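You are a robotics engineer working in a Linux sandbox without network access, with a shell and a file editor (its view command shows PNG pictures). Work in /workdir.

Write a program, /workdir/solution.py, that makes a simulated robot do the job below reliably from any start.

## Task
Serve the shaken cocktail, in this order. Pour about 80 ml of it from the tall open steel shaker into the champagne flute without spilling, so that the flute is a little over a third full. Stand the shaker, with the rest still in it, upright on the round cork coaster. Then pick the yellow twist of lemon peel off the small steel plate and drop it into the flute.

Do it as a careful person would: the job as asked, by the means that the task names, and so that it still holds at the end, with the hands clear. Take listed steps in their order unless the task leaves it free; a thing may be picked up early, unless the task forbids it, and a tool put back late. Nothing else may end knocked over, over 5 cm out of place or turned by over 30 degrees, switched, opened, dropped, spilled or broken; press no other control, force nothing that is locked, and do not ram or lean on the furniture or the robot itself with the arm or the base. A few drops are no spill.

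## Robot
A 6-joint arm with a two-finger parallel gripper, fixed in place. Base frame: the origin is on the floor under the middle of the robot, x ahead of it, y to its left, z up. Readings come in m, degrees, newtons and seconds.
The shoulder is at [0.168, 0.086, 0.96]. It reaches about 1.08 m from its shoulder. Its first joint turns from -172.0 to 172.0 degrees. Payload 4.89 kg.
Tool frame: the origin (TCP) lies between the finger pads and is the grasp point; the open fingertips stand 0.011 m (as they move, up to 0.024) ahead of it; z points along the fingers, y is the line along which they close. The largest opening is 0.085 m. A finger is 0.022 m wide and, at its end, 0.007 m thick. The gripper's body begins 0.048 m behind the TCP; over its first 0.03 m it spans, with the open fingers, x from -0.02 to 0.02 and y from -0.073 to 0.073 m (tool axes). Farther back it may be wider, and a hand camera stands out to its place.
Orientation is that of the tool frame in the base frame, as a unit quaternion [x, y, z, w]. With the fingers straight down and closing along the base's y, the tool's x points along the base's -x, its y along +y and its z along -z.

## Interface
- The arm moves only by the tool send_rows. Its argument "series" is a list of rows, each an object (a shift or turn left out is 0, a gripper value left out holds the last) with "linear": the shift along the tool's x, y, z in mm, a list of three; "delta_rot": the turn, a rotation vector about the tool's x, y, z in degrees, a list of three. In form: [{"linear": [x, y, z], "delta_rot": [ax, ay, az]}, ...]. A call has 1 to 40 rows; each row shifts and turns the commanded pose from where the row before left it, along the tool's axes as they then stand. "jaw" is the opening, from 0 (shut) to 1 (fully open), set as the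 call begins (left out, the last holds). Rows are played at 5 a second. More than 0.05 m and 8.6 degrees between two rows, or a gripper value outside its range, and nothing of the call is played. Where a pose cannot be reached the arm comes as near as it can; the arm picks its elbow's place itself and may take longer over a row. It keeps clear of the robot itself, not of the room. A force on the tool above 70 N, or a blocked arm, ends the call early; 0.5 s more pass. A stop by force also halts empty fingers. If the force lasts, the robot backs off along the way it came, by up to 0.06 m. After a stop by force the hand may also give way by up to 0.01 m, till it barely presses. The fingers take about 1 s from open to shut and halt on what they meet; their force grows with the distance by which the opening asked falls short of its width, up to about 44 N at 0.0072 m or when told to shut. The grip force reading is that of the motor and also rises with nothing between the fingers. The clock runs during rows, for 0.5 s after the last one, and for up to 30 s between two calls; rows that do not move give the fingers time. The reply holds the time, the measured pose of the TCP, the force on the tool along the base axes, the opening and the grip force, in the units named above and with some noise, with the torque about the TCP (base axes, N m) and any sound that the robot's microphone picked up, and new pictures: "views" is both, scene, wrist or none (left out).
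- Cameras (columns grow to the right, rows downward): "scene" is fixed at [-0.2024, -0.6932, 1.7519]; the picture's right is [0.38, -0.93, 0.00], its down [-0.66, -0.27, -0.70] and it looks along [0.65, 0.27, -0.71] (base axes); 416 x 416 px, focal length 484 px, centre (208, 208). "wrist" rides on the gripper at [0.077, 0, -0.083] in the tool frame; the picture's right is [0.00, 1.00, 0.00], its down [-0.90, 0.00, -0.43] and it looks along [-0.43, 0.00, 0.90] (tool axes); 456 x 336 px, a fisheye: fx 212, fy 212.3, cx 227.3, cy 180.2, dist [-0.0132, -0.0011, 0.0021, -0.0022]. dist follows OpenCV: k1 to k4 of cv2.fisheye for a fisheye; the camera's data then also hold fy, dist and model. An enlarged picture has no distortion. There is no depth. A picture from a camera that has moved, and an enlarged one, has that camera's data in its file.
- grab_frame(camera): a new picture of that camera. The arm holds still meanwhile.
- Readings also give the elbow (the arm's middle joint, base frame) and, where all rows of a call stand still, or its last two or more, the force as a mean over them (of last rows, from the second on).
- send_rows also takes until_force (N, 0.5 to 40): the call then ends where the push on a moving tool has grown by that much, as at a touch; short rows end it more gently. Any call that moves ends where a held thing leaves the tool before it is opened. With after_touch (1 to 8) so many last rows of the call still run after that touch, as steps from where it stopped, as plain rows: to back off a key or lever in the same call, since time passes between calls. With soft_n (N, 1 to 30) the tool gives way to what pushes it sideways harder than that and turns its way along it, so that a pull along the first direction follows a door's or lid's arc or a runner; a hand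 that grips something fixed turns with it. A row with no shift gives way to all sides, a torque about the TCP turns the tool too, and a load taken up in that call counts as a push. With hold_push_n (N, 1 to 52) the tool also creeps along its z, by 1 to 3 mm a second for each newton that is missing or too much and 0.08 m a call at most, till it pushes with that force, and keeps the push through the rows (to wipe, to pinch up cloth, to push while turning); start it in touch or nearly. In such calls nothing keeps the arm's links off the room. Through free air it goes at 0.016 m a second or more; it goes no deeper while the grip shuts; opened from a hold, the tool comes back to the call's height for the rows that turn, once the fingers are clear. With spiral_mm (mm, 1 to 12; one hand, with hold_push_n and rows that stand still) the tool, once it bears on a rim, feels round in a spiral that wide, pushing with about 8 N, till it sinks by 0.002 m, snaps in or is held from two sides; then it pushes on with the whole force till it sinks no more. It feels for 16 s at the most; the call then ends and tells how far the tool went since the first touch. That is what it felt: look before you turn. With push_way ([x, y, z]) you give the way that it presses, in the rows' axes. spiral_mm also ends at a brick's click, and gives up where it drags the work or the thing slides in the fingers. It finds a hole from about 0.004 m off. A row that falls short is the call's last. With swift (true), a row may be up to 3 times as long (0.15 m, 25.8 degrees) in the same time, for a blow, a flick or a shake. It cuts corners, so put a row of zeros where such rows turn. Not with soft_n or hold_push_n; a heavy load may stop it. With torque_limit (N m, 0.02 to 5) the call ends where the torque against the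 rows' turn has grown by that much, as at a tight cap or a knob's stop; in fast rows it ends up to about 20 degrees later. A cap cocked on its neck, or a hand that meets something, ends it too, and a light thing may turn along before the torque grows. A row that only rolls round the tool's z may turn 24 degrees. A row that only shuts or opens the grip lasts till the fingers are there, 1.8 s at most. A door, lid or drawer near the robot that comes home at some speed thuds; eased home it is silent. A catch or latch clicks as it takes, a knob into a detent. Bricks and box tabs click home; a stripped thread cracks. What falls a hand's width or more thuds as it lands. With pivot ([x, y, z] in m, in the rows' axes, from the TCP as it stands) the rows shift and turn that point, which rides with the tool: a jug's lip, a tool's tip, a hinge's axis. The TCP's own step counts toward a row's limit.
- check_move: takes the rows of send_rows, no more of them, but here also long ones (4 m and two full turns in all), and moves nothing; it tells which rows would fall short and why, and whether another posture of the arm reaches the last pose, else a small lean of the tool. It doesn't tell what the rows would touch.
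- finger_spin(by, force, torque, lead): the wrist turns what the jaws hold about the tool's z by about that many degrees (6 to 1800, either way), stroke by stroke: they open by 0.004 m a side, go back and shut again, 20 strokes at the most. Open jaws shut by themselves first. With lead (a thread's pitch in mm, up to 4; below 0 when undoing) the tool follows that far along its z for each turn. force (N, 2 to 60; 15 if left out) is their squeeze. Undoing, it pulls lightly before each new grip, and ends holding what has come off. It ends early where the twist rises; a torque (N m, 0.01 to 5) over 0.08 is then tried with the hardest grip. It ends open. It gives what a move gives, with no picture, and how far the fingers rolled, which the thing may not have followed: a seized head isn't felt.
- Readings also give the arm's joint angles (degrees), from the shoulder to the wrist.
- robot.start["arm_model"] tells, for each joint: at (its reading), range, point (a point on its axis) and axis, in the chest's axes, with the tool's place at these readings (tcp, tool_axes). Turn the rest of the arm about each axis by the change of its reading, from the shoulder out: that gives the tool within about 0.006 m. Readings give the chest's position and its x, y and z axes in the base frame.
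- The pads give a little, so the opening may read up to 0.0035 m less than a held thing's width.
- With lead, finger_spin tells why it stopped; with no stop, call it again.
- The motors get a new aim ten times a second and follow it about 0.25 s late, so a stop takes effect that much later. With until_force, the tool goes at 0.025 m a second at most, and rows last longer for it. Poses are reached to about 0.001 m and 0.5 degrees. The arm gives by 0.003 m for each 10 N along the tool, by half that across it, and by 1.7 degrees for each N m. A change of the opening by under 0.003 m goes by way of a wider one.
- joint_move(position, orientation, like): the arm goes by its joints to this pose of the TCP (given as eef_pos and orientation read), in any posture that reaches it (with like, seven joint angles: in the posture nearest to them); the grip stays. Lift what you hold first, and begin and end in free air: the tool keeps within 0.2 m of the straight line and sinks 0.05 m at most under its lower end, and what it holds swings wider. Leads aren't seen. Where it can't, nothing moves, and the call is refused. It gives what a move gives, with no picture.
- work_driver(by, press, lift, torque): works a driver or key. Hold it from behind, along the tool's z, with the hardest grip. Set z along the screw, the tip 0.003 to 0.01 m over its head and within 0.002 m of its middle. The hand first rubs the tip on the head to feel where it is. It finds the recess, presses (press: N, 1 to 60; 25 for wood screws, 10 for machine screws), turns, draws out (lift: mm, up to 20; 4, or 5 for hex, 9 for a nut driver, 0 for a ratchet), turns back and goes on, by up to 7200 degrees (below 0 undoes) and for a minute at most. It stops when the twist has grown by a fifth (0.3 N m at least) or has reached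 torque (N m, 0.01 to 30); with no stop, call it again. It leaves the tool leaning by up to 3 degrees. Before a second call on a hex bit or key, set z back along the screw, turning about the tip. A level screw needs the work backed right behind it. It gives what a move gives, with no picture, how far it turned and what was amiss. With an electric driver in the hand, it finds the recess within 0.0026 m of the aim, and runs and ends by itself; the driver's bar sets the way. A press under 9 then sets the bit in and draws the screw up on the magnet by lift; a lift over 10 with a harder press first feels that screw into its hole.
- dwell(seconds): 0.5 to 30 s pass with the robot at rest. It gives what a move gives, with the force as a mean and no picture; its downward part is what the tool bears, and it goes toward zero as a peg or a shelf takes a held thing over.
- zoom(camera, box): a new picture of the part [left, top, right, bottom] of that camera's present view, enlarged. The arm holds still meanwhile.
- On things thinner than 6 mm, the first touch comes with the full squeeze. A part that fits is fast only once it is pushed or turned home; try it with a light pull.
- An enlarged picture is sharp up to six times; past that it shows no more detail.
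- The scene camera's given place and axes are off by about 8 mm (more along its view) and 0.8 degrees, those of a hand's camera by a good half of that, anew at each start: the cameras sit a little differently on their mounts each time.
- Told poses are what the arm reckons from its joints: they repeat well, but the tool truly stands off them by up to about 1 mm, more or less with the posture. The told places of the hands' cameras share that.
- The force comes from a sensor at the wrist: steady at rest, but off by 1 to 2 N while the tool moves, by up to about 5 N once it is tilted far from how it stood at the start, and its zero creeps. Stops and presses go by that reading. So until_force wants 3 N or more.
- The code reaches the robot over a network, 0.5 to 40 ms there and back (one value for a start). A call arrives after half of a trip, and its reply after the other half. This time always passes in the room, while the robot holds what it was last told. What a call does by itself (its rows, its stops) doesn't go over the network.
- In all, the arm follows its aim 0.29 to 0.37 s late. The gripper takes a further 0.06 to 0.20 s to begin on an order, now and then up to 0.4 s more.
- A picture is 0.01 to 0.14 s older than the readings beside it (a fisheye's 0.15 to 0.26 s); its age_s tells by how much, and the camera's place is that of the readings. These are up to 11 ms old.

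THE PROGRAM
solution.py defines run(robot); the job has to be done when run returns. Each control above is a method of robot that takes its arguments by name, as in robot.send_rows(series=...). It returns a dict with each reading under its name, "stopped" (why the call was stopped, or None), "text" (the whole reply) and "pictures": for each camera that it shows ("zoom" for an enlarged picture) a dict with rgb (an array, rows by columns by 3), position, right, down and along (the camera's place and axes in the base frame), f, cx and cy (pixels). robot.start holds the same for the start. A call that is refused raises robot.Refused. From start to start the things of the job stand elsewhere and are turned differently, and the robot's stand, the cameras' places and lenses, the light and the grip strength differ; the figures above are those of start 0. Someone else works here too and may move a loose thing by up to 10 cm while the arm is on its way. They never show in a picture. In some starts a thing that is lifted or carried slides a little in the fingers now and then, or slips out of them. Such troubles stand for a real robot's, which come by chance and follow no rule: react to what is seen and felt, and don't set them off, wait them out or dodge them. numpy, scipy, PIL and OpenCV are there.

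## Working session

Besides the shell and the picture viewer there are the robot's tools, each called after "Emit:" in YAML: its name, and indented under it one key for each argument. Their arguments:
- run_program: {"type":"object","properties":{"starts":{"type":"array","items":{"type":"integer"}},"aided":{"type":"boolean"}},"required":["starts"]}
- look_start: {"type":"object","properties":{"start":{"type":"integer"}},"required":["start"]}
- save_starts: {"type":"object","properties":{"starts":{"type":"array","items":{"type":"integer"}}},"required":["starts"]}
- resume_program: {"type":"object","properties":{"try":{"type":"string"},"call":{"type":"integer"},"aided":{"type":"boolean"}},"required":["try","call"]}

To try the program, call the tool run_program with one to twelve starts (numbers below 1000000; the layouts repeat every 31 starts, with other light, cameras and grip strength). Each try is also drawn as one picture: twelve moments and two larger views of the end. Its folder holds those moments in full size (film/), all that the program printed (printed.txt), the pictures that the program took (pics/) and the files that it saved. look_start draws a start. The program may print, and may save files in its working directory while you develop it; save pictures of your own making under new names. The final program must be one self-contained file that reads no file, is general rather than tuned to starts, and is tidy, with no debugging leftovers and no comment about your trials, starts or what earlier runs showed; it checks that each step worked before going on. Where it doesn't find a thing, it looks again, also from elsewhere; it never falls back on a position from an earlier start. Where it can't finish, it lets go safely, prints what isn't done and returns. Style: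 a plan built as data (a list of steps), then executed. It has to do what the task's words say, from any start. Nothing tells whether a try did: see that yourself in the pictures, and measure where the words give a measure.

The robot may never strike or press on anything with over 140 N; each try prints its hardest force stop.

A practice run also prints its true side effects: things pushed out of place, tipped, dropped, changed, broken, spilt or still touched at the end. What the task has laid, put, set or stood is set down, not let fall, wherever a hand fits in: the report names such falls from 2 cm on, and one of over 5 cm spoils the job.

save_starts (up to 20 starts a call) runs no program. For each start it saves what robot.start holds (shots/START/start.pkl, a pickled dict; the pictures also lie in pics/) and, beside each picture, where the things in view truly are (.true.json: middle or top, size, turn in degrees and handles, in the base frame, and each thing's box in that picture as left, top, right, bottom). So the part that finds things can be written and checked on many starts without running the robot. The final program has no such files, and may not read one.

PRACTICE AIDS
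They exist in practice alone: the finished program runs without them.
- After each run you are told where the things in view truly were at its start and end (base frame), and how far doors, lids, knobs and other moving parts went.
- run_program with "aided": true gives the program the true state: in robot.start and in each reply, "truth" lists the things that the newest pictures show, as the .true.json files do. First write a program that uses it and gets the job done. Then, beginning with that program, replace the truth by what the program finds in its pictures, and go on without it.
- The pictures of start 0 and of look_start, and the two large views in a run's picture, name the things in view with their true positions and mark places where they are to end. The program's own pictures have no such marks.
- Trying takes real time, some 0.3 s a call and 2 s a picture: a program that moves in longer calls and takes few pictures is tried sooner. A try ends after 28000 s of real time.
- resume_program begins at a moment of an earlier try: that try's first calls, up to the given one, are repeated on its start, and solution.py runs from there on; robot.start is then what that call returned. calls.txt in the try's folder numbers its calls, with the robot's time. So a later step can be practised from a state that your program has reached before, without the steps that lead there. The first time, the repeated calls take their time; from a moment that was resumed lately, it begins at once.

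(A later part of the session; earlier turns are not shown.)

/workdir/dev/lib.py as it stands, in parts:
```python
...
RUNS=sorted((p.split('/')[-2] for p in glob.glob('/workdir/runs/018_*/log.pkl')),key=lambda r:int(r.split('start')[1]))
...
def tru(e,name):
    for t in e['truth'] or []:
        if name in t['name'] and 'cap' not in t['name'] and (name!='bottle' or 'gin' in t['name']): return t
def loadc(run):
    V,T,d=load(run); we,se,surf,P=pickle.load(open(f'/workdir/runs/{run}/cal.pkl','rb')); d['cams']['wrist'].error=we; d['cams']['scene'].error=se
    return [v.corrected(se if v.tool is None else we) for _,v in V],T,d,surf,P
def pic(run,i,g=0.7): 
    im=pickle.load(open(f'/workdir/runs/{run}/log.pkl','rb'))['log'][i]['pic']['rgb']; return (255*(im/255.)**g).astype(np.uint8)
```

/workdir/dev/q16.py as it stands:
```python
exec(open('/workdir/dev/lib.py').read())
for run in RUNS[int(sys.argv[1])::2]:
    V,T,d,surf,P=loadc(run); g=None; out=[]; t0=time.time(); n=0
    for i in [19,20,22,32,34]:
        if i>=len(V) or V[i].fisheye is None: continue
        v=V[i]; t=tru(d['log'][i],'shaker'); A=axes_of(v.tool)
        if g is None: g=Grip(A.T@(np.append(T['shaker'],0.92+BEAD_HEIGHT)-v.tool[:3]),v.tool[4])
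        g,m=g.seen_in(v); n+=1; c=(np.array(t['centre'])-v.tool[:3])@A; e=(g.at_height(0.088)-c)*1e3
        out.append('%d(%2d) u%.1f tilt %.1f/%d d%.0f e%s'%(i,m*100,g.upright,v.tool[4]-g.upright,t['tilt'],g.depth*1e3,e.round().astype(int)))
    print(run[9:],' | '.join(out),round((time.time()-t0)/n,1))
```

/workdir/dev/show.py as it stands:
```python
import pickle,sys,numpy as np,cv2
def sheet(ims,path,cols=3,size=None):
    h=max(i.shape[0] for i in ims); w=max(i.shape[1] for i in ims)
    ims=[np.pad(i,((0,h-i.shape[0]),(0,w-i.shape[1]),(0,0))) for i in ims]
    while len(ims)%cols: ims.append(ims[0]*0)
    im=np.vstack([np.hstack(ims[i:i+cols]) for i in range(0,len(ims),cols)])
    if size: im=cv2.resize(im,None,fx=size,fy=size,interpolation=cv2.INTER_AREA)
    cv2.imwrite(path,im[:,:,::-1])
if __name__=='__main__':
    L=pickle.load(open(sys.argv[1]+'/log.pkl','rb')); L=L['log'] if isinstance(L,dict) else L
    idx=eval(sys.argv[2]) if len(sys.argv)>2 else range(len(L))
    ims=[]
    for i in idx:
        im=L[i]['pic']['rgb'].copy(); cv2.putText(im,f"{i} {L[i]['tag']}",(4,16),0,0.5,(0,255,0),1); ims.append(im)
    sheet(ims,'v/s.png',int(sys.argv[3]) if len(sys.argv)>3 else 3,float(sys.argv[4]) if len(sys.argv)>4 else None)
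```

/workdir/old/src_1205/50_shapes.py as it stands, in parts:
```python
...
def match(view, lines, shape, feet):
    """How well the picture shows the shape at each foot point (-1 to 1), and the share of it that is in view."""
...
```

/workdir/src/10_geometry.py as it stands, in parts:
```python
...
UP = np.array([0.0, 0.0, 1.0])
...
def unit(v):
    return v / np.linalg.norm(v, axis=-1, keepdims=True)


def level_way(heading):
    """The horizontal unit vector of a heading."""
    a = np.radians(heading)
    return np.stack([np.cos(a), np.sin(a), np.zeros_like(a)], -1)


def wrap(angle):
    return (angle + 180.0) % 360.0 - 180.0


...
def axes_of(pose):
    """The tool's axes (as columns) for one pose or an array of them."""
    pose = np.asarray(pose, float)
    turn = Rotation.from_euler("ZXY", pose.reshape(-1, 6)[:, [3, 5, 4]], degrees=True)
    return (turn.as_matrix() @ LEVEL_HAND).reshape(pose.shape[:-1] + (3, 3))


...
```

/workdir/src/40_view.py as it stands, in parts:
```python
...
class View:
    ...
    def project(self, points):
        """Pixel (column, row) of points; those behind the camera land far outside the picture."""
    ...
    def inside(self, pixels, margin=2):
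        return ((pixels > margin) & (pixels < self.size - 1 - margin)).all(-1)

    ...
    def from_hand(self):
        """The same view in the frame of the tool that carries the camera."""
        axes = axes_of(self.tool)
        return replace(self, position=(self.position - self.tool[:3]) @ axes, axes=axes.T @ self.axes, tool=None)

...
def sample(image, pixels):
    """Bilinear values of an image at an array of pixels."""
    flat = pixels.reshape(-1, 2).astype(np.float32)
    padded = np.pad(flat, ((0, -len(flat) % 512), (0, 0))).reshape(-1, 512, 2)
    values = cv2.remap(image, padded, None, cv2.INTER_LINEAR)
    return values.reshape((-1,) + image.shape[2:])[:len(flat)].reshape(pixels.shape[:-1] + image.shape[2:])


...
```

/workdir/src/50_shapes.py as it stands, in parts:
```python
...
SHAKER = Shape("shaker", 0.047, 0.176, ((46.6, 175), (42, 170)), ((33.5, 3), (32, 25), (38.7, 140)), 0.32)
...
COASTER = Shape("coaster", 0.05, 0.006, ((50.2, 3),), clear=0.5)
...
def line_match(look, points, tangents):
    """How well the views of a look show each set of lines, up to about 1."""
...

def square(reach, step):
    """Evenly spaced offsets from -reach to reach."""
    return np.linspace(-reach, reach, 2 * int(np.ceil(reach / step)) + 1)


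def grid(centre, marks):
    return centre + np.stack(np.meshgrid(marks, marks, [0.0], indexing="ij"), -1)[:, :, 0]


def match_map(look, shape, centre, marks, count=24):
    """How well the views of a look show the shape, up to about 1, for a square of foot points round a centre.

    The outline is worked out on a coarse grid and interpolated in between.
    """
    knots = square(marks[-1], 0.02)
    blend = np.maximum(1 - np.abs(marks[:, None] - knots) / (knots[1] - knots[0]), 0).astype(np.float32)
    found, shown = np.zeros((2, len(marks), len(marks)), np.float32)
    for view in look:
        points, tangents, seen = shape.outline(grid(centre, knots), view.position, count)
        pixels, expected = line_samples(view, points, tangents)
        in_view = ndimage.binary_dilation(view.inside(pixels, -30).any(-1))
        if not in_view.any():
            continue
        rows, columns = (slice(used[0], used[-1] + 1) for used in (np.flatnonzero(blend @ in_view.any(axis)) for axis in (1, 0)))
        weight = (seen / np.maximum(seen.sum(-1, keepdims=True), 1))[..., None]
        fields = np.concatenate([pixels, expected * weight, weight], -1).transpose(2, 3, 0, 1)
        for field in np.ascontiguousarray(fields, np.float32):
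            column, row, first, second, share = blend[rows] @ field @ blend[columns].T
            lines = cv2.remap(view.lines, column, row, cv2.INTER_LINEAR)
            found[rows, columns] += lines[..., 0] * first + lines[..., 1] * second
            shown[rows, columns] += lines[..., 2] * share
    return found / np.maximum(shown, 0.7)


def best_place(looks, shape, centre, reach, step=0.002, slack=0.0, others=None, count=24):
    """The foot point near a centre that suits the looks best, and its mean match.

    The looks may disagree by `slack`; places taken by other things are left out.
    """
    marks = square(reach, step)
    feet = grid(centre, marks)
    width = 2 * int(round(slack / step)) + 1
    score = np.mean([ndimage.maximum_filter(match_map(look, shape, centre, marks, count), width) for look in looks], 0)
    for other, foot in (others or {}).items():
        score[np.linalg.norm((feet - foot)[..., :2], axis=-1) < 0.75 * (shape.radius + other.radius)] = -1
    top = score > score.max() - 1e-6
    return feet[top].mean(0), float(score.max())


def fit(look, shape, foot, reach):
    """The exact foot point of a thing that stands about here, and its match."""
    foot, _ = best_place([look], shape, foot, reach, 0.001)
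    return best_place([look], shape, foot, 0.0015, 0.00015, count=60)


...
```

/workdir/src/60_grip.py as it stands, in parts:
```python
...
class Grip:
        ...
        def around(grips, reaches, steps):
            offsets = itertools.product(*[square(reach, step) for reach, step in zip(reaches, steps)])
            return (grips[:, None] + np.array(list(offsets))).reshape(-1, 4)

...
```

```bash
cd /workdir; cp -r src old/src_1345; python - <<'E'
import re
p='src/50_shapes.py'; s=open(p).read()
s=s.replace('''def square(reach, step):''','''def ring_match(view, centres, radii, count):
    """How well a view shows level rings round each of the centres."""
    angles = np.linspace(0, 360, count, endpoint=False)
    return line_match([view], centres[:, None] + np.reshape(radii, (-1, 1, 1)) * level_way(angles), level_way(angles + 90))


def square(reach, step):''')
s=s.replace('''def match_map(look''','''def around(points, reaches, steps):
    """The points of a box grid round each of the points."""
    offsets = np.array(list(itertools.product(*map(square, reaches, steps))))
    return (np.atleast_2d(points)[:, None] + offsets).reshape(-1, len(steps))


def match_map(look''')
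s=s.replace('''def best_place(looks, shape, centre, reach, step=0.002, slack=0.0, others=None, count=24):
    """The foot point near a centre that suits the looks best, and its mean match.

    The looks may disagree by `slack`; places taken by other things are left out.
    """''','''def best_place(looks, shape, centre, reach, step=0.002, slack=0.0, votes=2, others=None, count=24):
    """The foot point near a centre that suits the looks best, and its mean match in the best `votes` of them.

    The looks may disagree by `slack`; places taken by other things are left out.
    """''')
s=s.replace('''    score = np.mean([ndimage.maximum_filter(match_map(look, shape, centre, marks, count), width) for look in looks], 0)
''','''    maps = [ndimage.maximum_filter(match_map(look, shape, centre, marks, count), width) for look in looks]
    score = np.sort(maps, 0)[-votes:].mean(0)
''')
if not s.endswith('\n'): s+='\n'
open(p,'w').write(s+'\n\n')
E
cat > src/57_drink.py <<'E'


# ---------------------------------------------------------------- the drink and the twist in pictures

MOUTH_HEIGHT, MOUTH_EDGES = 0.1435, (0.0200, 0.0214)        # the flute's rim: inner and outer radius
FLUTE_INSIDE = np.array([[13, 14, 20, 28, 40, 50, 60, 90, 143], [0, 19, 23, 24.7, 25.3, 25.3, 25, 22.7, 20]]) / 1000
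MENISCUS = 0.00075                                          # by which the drink looks wider than it is
TWIST_LENGTH, TWIST_WIDTH, TWIST_HEIGHT = 0.035, 0.025, 0.009


def find_mouth(view, foot, reach):
    """The flute's foot point as told by the two edges of its rim, and their match."""
    centre = foot + MOUTH_HEIGHT * UP
    for reaches, steps in [((reach, reach, 0.003), (0.0005, 0.0005, 0.003)), ((0.0008, 0.0008, 0.002), (0.0002, 0.0002, 0.0005))]:
        centres = around(centre, reaches, steps)
        score = np.mean([ring_match(view, centres, radius, 60) for radius in MOUTH_EDGES], 0)
        centre = centres[score.argmax()]
    return centre - MOUTH_HEIGHT * UP, score.max()


def drink_in_flute(view, foot):
    """The millilitres in the flute, from the outline of the drink's pale yellow surface."""
    _, green, blue = np.moveaxis(np.log(cv2.GaussianBlur(view.rgb.astype(np.float32), (0, 0), 0.8) + 20), -1, 0)
    tone = 3 * green - 2 * blue
    levels = np.arange(FLUTE_INSIDE[0, 0], 0.1, 0.00025)
    radii = np.interp(levels, *FLUTE_INSIDE)
    centres, ways = foot + levels[:, None, None] * UP, level_way(np.arange(0.0, 360.0, 3.0))
    within, without = (view.project(centres + (radii[:, None, None] + MENISCUS + side * 0.0003) * ways) for side in (-1, 1))
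    shown = view.inside(within) & view.inside(without)
    contrast = (shown * np.clip(sample(tone, within) - sample(tone, without), -0.3, 1.0)).sum(1) / np.maximum(shown.sum(1), 60)
    level = ndimage.gaussian_filter1d(contrast, 3).argmax()
    surface = view.project(centres[level] + 0.6 * radii[level] * ways)
    yellow = view.inside(surface) & (sample(green, surface) > 4.7) & (sample(green - blue, surface) > 0.12)
    return 250 * np.pi * (radii[:level] ** 2).sum() if yellow.sum() > 0.3 * view.inside(surface).sum() else 0.0


def peel_points(view, centre, reach, step=0.0005):
    """Yields the points of each patch of the peel's colour on the level plane round a centre."""
    points = grid(centre, square(reach, step))
    red, green, blue = np.moveaxis(sample(view.rgb.astype(np.float32), view.project(points)), -1, 0)
    strength = (red - blue) * ((green > 0.55 * red) & (green < 0.94 * red) & (blue < 0.62 * red))
    peel = strength > np.maximum(0.6 * ndimage.maximum_filter(strength, int(0.06 / step)), 55)
    patches, _ = ndimage.label(ndimage.maximum_filter(peel, int(0.006 / step)))
    for number, box in enumerate(ndimage.find_objects(patches), 1):
        patch = points[box][peel[box] & (patches[box] == number)]
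        if len(patch) * step ** 2 > 40e-6:
            yield patch


def find_twist(view, centre, reach):
    """The middle and the heading of the long axis of a hollow oval of the twist's size and colour, or None."""
    for patch in peel_points(view, centre, reach):
        hull = cv2.moments(cv2.convexHull((1000 * patch[:, :2]).astype(np.float32)))
        area = max(hull["m00"], 1.0)
        spreads, ways = np.linalg.eigh(np.array([[hull["mu20"], hull["mu11"]], [hull["mu11"], hull["mu02"]]]) / area)
        width, length = 0.004 * np.sqrt(np.abs(spreads))
        middle = np.array([hull["m10"] / area / 1000, hull["m01"] / area / 1000, centre[2]])
        hollow = np.mean(np.linalg.norm(patch - middle, axis=1) < 0.006) < 0.06
        if hollow and abs(length - TWIST_LENGTH) < 0.008 and abs(width - TWIST_WIDTH) < 0.007:
            return middle, np.degrees(np.arctan2(ways[1, 1], ways[0, 1]))
    return None


E
cat > dev/r14.py <<'E'
exec(open('/workdir/dev/lib.py').read())
for run in RUNS[int(sys.argv[1])::2]:
    V,T,d,surf,P=loadc(run)
    if len(V)<41: continue
    foot=np.append(T['flute'],surf); out=[]; t0=time.time()
    f,m=find_mouth(V[23],foot+[.004,-.003,0],0.012); dt=time.time()-t0
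    fm=max(find_mouth(V[23],foot+0.02*level_way(a),0.012)[1] for a in (0,90,180,270))
    out.append('mouth %d/%d %.1fs'%(m*100,fm*100,dt))
    out.append('ml '+' '.join('%d'%drink_in_flute(V[i],find_mouth(V[i],foot,0.003)[0]) for i in (23,24,26,28,30)))
    c=np.append(T['coaster'],surf)
    for i in (35,36,37):
        p,m=fit([V[i]],COASTER,c,0.03); out.append('co%d %d e%.0f'%(i,m*100,np.linalg.norm(p-c)*1e3))
    for i in (36,37):
        p,m=fit([V[i]],SHAKER,c+0.006*UP,0.03); out.append('sh %d e%.0f'%(m*100,np.linalg.norm(p[:2]-tru(d['log'][i],'shaker')['centre'][:2])*1e3))
    t=tru(d['log'][38],'twist')
    for i in (38,39):
        r=find_twist(V[i],np.append(T['plate'],surf+0.008),0.06); out.append('tw None' if r is None else 'tw %s %.0f'%(((r[0]-t['centre'])@Rotation.from_euler('z',t['yaw'],degrees=True).as_matrix()*1e3)[:2].round(1),wrap(2*(r[1]-t['yaw']))/2))
    wide=[find_twist(v,np.append(T['plate'],surf+0.008),0.35) for v in V[:16]]
    out.append('wide '+','.join('%d'%(np.linalg.norm(r[0]-t['centre'])*1e3) for r in wide if r is not None))
    if V[40].tool is not None:
        ps=list(peel_points(V[40].from_hand(),np.array([0,0,0.021]),0.03)); out.append('top %s true %s'%([round(p[:,0].max()*1e3,1) for p in ps],((np.array(tru(d['log'][40],'twist')['centre'])-V[40].tool[:3])@axes_of(V[40].tool)*1e3).round()))
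    print(run[9:].rjust(3),' | '.join(out))
E
export OMP_NUM_THREADS=1; python dev/r14.py 0 > /tmp/a & python dev/r14.py 1 > /tmp/b; wait; cat /tmp/a /tmp/b
```

```text
 94 mouth 46/21 0.3s | ml 0 18 49 66 76 | co35 38 e35 | co36 63 e1 | co37 54 e2 | sh 57 e1 | sh 53 e1 | tw [-2.3  1.3] -3 | tw [1.8 0.5] -5 | wide 5 | top [np.float64(19.0)] true [-1.  1. 21.]
 97 mouth 43/16 0.2s | ml 0 12 40 66 78 | co35 50 e3 | co36 68 e0 | co37 77 e0 | sh 49 e1 | sh 58 e0 | tw [-1.3 -0.5] -3 | tw [ 2.1 -1. ] -5 | wide  | top [np.float64(19.0)] true [-1. -0. 21.]
102 mouth 40/18 0.3s | ml 0 17 45 69 85 | co35 62 e1 | co36 70 e1 | co37 56 e0 | sh 34 e2 | sh 45 e1 | tw [-2.4 -1. ] -4 | tw [ 0.5 -1.7] -3 | wide 
105 mouth 48/16 0.2s | ml 0 8 40 64 70 | co35 55 e3 | co36 71 e0 | co37 56 e0 | sh 40 e0 | sh 44 e0 | tw [-1.  -0.4] -3 | tw [ 2.7 -0.7] -3 | wide 6,2 | top [np.float64(20.0)] true [-0.  0. 20.]
110 mouth 66/20 0.2s | ml 0 15 43 75 85 | co35 47 e2 | co36 61 e1 | co37 43 e1 | sh 41 e1 | sh 51 e1 | tw [-0.8 -0.6] -3 | tw [ 3. -1.] -4 | wide 4,6 | top [np.float64(19.5)] true [-1. -0. 21.]
114 mouth 32/16 0.2s | ml 0 20 54 75 87 | co35 57 e1 | co36 52 e1 | co37 43 e1 | sh 40 e0 | sh 53 e0 | tw [-0.8 -0.5] -3 | tw [ 2.9 -0.5] -4 | wide 5,1 | top [np.float64(19.0)] true [-1. -0. 21.]
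 98 mouth 53/19 0.2s | ml 0 6 36 61 79 | co35 56 e3 | co36 70 e1 | co37 56 e1 | sh 38 e1 | sh 44 e1 | tw [-0.9 -1.7] -3 | tw [ 3.  -1.4] -5 | wide 7,2,263 | top [np.float64(18.0)] true [-1. -1. 20.]
103 mouth 59/21 0.2s | ml 0 0 6 22 36 | co35 61 e2 | co36 54 e2 | co37 44 e2 | sh 33 e1 | sh 44 e1 | tw [-1.8 -1.1] -3 | tw [ 2.2 -1.3] -4 | wide 5 | top [np.float64(18.0)] true [ 0. -0. 20.]
109 mouth 67/19 0.2s | ml 0 5 30 57 68 | co35 37 e4 | co36 59 e1 | co37 47 e2 | sh 46 e0 | sh 48 e1 | tw [ 0.1 -0.3] -3 | tw [ 3.8 -0.4] -6 | wide 8 | top [np.float64(20.0)] true [-1.  0. 22.]
111 mouth 26/13 0.2s | ml 0 16 0 70 82 | co35 60 e1 | co36 64 e1 | co37 71 e1 | sh 49 e1 | sh 52 e0 | tw [-0.9 -0.7] -3 | tw [ 2.5 -0.8] -6 | wide 1,300 | top [np.float64(20.5)] true [ 1.  0. 20.]
120 mouth 36/15 0.2s | ml 0 18 47 71 80 | co35 62 e2 | co36 62 e1 | co37 51 e1 | sh 34 e0 | sh 42 e0 | tw [-1.3 -1.3] -3 | tw [ 2.9 -1.6] -5 | wide 2,7 | top [np.float64(18.5)] true [-1. -1. 22.]
```

```bash
cd /workdir; python - <<'E'
p='src/57_drink.py'; s=open(p).read()
s=s.replace('''    for reaches, steps in [((reach, reach, 0.003), (0.0005, 0.0005, 0.003)), ((0.0008, 0.0008, 0.002), (0.0002, 0.0002, 0.0005))]:
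        centres = around(centre, reaches, steps)
        score = np.mean([ring_match(view, centres, radius, 60) for radius in MOUTH_EDGES], 0)
''','''    for aside, above, step, count in [(reach, 0.002, 0.0004, 45), (0.0006, 0.002, 0.0002, 90), (0.0002, 0.0004, 0.00005, 180)]:
        centres = around(centre, (aside, aside, above), (step, step, 4 * step))
        score = np.mean([ring_match(view, centres, radius, count) for radius in MOUTH_EDGES], 0)
''')
s=s.replace('''    level = ndimage.gaussian_filter1d(contrast, 3).argmax()
''','''    contrast = ndimage.gaussian_filter1d(contrast, 3)
    level = contrast.argmax()
''')
s=s.replace('''    return 250 * np.pi * (radii[:level] ** 2).sum() if yellow.sum() > 0.3 * view.inside(surface).sum() else 0.0
''','''    if contrast[level] < 0.3 and yellow.sum() <= 0.3 * view.inside(surface).sum():
        return 0.0
    return 250 * np.pi * (radii[:level] ** 2).sum()
''')
s=s.replace('''    """The middle and the heading of the long axis of a hollow oval of the twist's size and colour, or None."""
    for patch in peel_points(view, centre, reach):''','''    """The middle and the heading of the long axis of the nearest hollow oval of the twist's size and colour, or None."""
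    for patch in sorted(peel_points(view, centre, reach), key=lambda patch: np.linalg.norm(patch.mean(0) - centre)):''')
open(p,'w').write(s)
E
cat > dev/r15.py <<'E'
exec(open('/workdir/dev/lib.py').read())
TR={97:77,105:77,110:84.5,114:85,98:80,103:36,111:85,120:81}
for run in RUNS[int(sys.argv[1])::2]:
    V,T,d,surf,P=loadc(run)
    if len(V)<41: continue
    foot=np.append(T['flute'],surf); out=[]
    for i in (23,24,26,28,30,30,30):
        f,m=find_mouth(V[i],foot+np.random.normal(0,0.0007,3),0.003); out.append('%.0f(z%.1f)'%(drink_in_flute(V[i],f),(f[2]-.92)*1e3))
    t=tru(d['log'][38],'twist')
    for i in (38,39):
        r=find_twist(V[i],np.append(T['plate'],surf+0.0055),0.06); out.append('tw None' if r is None else 'tw %s'%(((r[0]-t['centre'])@Rotation.from_euler('z',t['yaw'],degrees=True).as_matrix()*1e3)[:2].round(1)))
    print(run[9:].rjust(3),TR.get(int(run[9:])),*out)
E
export OMP_NUM_THREADS=1; python dev/r15.py 0 > /tmp/a & python dev/r15.py 1 > /tmp/b; wait; cat /tmp/a /tmp/b
```

```text
 94 None 0(z1.3) 19(z0.4) 49(z0.2) 67(z0.3) 83(z0.5) 83(z0.3) 83(z0.5) tw [-1.9  1.4] tw [0.7 0.6]
 97 77 0(z2.7) 13(z1.2) 41(z0.7) 67(z1.2) 78(z0.9) 79(z0.8) 79(z0.7) tw [-1.  -0.5] tw [ 1.  -1.1]
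102 None 0(z1.9) 17(z0.7) 46(z0.3) 69(z0.6) 86(z0.2) 86(z0.4) 86(z0.3) tw [-2.  -1.1] tw [-0.2 -1.7]
105 77 0(z3.0) 9(z1.4) 38(z1.2) 65(z1.2) 73(z1.3) 73(z1.1) 73(z1.2) tw [-0.7 -0.4] tw [ 1.6 -0.8]
110 84.5 0(z2.3) 16(z1.2) 45(z0.8) 71(z0.9) 84(z1.0) 84(z0.8) 84(z0.9) tw [-0.5 -0.6] tw [ 2.  -1.1]
114 85 0(z0.4) 21(z0.4) 54(z0.6) 75(z2.1) 87(z0.5) 85(z-0.5) 87(z0.5) tw [-0.5 -0.4] tw [ 1.8 -0.6]
 98 80 0(z2.0) 6(z0.9) 36(z0.7) 62(z1.0) 80(z0.7) 80(z0.6) 80(z0.8) tw [-0.6 -1.7] tw [ 2.  -1.5]
103 36 0(z1.6) 0(z0.3) 6(z0.3) 22(z0.4) 37(z0.6) 37(z0.6) 37(z0.6) tw [-1.4 -1.1] tw [ 1.3 -1.3]
109 None 0(z2.6) 5(z0.6) 31(z1.0) 58(z0.9) 68(z1.1) 69(z1.0) 69(z0.9) tw [ 0.4 -0.3] tw [ 2.6 -0.3]
111 85 0(z-0.2) 17(z0.1) 44(z0.1) 71(z-1.0) 81(z-1.3) 82(z-1.3) 82(z-0.1) tw [-0.5 -0.8] tw [ 1.5 -0.8]
120 81 0(z-1.2) 18(z-0.2) 47(z1.0) 70(z1.2) 80(z1.3) 80(z1.3) 80(z1.2) tw [-0.9 -1.3] tw [ 1.9 -1.6]
```

```bash
cd /workdir; cat > src/60_grip.py <<'E'
# ---------------------------------------------------------------- the shaker in the hand

BEAD_RADIUS, BEAD_THICKNESS, BEAD_HEIGHT = 0.0458, 0.0024, 0.1748       # of the shaker's rolled rim
SHAKER_BORE, SHAKER_TAPER = 0.0302, 0.059                               # its inner radius at the foot, and how that grows
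SIDEWAYS = np.array([0.0, 1.0, 0.0])


def axis_in_hand(upright):
    """The way that is up in the tool's frame when the hand has this pitch."""
    return level_way(upright)[..., [0, 2, 1]] * [1, 1, -1]


def bead_match(view, grips, count):
    """How well a view in the tool's frame shows both edges of the shaker's rim, for rows (rim's middle, upright)."""
    angle = np.linspace(0, 2 * np.pi, count, endpoint=False)[:, None]
    ahead = axis_in_hand(grips[:, 3:] - 90)
    ring = grips[:, None, :3] + BEAD_RADIUS * (np.cos(angle) * ahead + np.sin(angle) * SIDEWAYS)
    tangents = np.cos(angle) * SIDEWAYS - np.sin(angle) * ahead
    across = BEAD_THICKNESS / 2 * unit(np.cross(tangents, ring - view.position))
    return np.mean([line_match([view], ring + side * across, tangents) for side in (-1, 1)], 0)


@dataclass
class Grip:
    """How the shaker sits in the hand: its rim's middle in the tool's frame, and the pitch that holds it upright."""
    rim: np.ndarray
    upright: float

    def lip(self, spin):
        """The point of the rim that lies so far to the right of straight ahead."""
        angle = np.radians(spin)[..., None]
        return self.rim + BEAD_RADIUS * (np.cos(angle) * axis_in_hand(self.upright - 90) + np.sin(angle) * SIDEWAYS)

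    def at_height(self, height):
        return self.rim + (height - BEAD_HEIGHT) * axis_in_hand(self.upright)

    @property
    def loose(self):
        """Whether the shaker has swung far round in the fingers, or slid out toward their tips."""
        return self.upright > 46 or self.rim @ axis_in_hand(self.upright - 90) > 0.018

    @property
    def load(self):
        return np.array([[*self.at_height(h), r] for h, r in [(0.02, 0.04), (0.065, 0.04), (0.11, 0.043), (0.16, 0.05)]])

    def drink_centre(self, view):
        """The middle of the drink's surface in the tool's frame, if the shaker is about upright and that shows."""
        if abs(view.tool[4] - self.upright) > 22:
            return None
        upright, height, aside = around([self.upright, 0.03, 0], (15, 0.021, 0.002), (0.5, 0.003, 0.002)).T
        centres = self.rim + (height - BEAD_HEIGHT)[:, None] * axis_in_hand(upright) + aside[:, None] * SIDEWAYS
        score = ring_match(view, view.tool[:3] + centres @ axes_of(view.tool).T, SHAKER_BORE + SHAKER_TAPER * height, 36)
        return centres[score.argmax()] if score.max() > 0.27 else None

    def seen_in(self, view):
        """The grip that a picture of the hand camera shows, sought round this one, and its match.

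        Seen from straight above the rim tells little of the lean, so the drink deep inside is used too.
        """
        def merit(grips, scores):
            if drink is None:
                return scores - 0.003 * np.abs(grips[:, 3] - self.upright)
            lean = np.degrees(np.arctan2(drink[2] - grips[:, 2], grips[:, 0] - drink[0]))
            return scores - ((grips[:, 3] - lean) / 10) ** 2

        local = view.from_hand()
        grips = around([self.rim[0], 0, self.rim[2], self.upright + 3], (0.018, 0, 0.018, 15), (0.0008, 1, 0.0008, 2.5))
        scores = bead_match(local, grips, 36)
        drink = Grip(grips[scores.argmax(), :3], grips[scores.argmax(), 3]).drink_centre(view)
        for kept, reaches, steps, count in [(12, (0.0006, 0.0006, 0.0006, 1.5), (0.0003, 0.0006, 0.0003, 0.5), 72),
                                            (6, (0.0002, 0.0003, 0.0002, 0.5), (0.0001, 0.0003, 0.0001, 0.25), 120)]:
            grips = around(grips[np.argsort(-merit(grips, scores))[:kept]], reaches, steps)
            scores = bead_match(local, grips, count)
        best = merit(grips, scores).argmax()
        return Grip(grips[best, :3], grips[best, 3]), scores[best]


E
sed -i 's/g.depth\*1e3/g.rim@axis_in_hand(g.upright-90)*1e3/' dev/q16.py
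export OMP_NUM_THREADS=1; python dev/q16.py 0 > /tmp/a & python dev/q16.py 1 > /tmp/b; wait; cat /tmp/a /tmp/b | sed 's/ tilt//g; s/\[ */[/g'
```

```text
94 19(58) u36.5 -0.5/0 d8 e[1 0 1] | 20(56) u36.5 -0.5/0 d8 e[1 0 1] | 22(50) u36.5 67.2/67 d8 e[0 -1  1] | 32(51) u36.5 82.4/82 d7 e[0 0 0] | 34(61) u36.7 0.1/0 d8 e[1 -1  1] 1.7
97 19(51) u27.2 1.0/1 d2 e[0 0 0] | 20(52) u27.2 1.0/1 d2 e[0 0 0] | 22(45) u28.4 67.6/68 d2 e[0 0 1] | 32(46) u28.9 81.3/82 d2 e[0 0 1] | 34(52) u36.2 -8.2/8 d7 e[0 -1  0] 1.7
102 19(48) u32.3 -0.5/0 d5 e[0 0 2] | 20(54) u32.1 -0.1/0 d5 e[0 0 2] | 22(43) u33.6 66.2/67 d6 e[1 0 2] | 32(46) u32.1 82.9/82 d5 e[0 -1  0] | 34(47) u32.8 -0.0/0 d6 e[-1  0  1] 1.8
105 19(52) u31.5 0.2/0 d4 e[0 -1  0] | 20(53) u31.8 0.3/1 d5 e[0 0 0] | 22(52) u33.5 66.2/68 d5 e[0 0 1] | 32(45) u32.5 81.2/82 d5 e[-1  0  1] | 34(51) u32.8 -1.0/0 d5 e[0 0 0] 1.8
110 19(53) u35.5 0.2/0 d7 e[0 1 1] | 20(52) u36.0 -0.2/0 d8 e[0 0 2] | 22(60) u36.5 67.4/68 d7 e[-1  0  1] | 32(56) u36.5 81.7/83 d8 e[0 1 1] | 34(49) u35.7 0.4/1 d7 e[-1  0  1] 1.8
114 19(54) u36.1 -0.2/0 d8 e[0 0 1] | 20(55) u33.9 2.3/3 d11 e[0 0 1] | 22(53) u47.1 56.7/57 d15 e[-1  0  2] | 32(49) u51.1 77.9/83 d16 e[1 1 4] | 34(58) u49.4 -2.5/2 d19 e[0 1 1] 1.8
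96 19(45) u32.5 -0.8/0 d5 e[0 0 2] | 20(50) u32.3 -0.3/0 d5 e[-1  0  1] | 22(47) u37.8 -5.8/0 d9 e[3 0 6] 1.8
98 19(48) u36.3 -0.2/0 d8 e[-1 -1  1] | 20(52) u36.3 -0.1/0 d8 e[0 -1  1] | 22(48) u37.8 66.1/68 d9 e[0 0 3] | 32(52) u36.8 81.4/82 d8 e[-1  0  1] | 34(54) u36.8 -1.0/1 d8 e[-1  0  2] 1.8
103 19(51) u35.7 0.2/0 d8 e[-1  0  1] | 20(52) u35.7 0.4/0 d8 e[0 0 1] | 22(57) u41.0 62.9/63 d11 e[0 -1  1] | 32(62) u44.5 78.4/79 d13 e[0 0 1] | 34(53) u41.5 -0.5/0 d15 e[0 0 2] 1.7
109 19(55) u36.7 -0.8/0 d8 e[0 1 1] | 20(56) u37.0 -0.8/0 d8 e[1 1 3] | 22(58) u41.2 62.7/63 d12 e[0 0 1] | 32(53) u41.2 81.9/81 d12 e[0 1 0] | 34(54) u44.2 -3.2/4 d14 e[0 -1  0] 1.8
111 19(60) u32.6 -0.8/0 d5 e[-1  0  2] | 20(61) u32.6 -0.5/0 d5 e[-1  0  2] | 22(52) u40.1 59.8/57 d10 e[-2  0 -1] | 32(55) u42.4 82.5/82 d11 e[0 0 1] | 34(57) u50.1 -7.1/7 d21 e[-1  0  1] 1.9
120 19(44) u37.2 -1.2/0 d7 e[0 0 1] | 20(47) u37.7 -1.7/0 d8 e[0 0 2] | 22(50) u37.2 66.8/68 d8 e[0 -1  2] | 32(48) u37.2 80.8/82 d8 e[0 0 2] | 34(47) u35.9 -0.0/0 d7 e[0 0 1] 2.0
```

```bash
cd /workdir; cat > dev/r16.py <<'E'
exec(open('/workdir/dev/lib.py').read())
V,T,d,surf,P=loadc('018_start96'); v=V[19]; A=axes_of(v.tool); g=Grip(A.T@(np.append(T['shaker'],0.92+BEAD_HEIGHT)-v.tool[:3]),v.tool[4]); g,_=g.seen_in(v)
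ims=[]
for i in (20,22):
    v=V[i]; t=around([g.upright, 0.03, 0], (15, 0.021, 0.002), (0.5, 0.003, 0.002)); upright, height, aside = t.T
    centres = g.rim + (height - BEAD_HEIGHT)[:, None] * axis_in_hand(upright) + aside[:, None] * SIDEWAYS
    w=v.tool[:3] + centres @ axes_of(v.tool).T; r=SHAKER_BORE + SHAKER_TAPER * height
    s = ring_match(v, w, r, 36); o=np.argsort(-s)[:4]; print(t[o],s[o], s[np.abs(upright-32)<1].max())
    im=cv2.resize(pic('018_start96',i,0.6),None,fx=4,fy=4,interpolation=cv2.INTER_CUBIC)
    for u in v.project(w[o[0]]+r[o[0]]*level_way(np.arange(0,360,10.))): cv2.circle(im,tuple(((u+.5)*4).astype(int)),1,(255,0,0),-1)
    ims.append(im[700:1250,650:1200])
sheet(ims,'v/s.png',2)
E
python dev/r16.py
```

```text
[[32.5271  0.039   0.    ]
 [32.5271  0.042   0.    ]
 [33.0271  0.039   0.    ]
 [33.0271  0.042   0.    ]] [0.299  0.2982 0.2923 0.2766] 0.2990239637213611
[[32.5271  0.042   0.    ]
 [33.0271  0.039   0.    ]
 [37.0271  0.024   0.    ]
 [37.5271  0.021   0.    ]] [0.2733 0.2732 0.2718 0.2667] 0.2732609252481834
```

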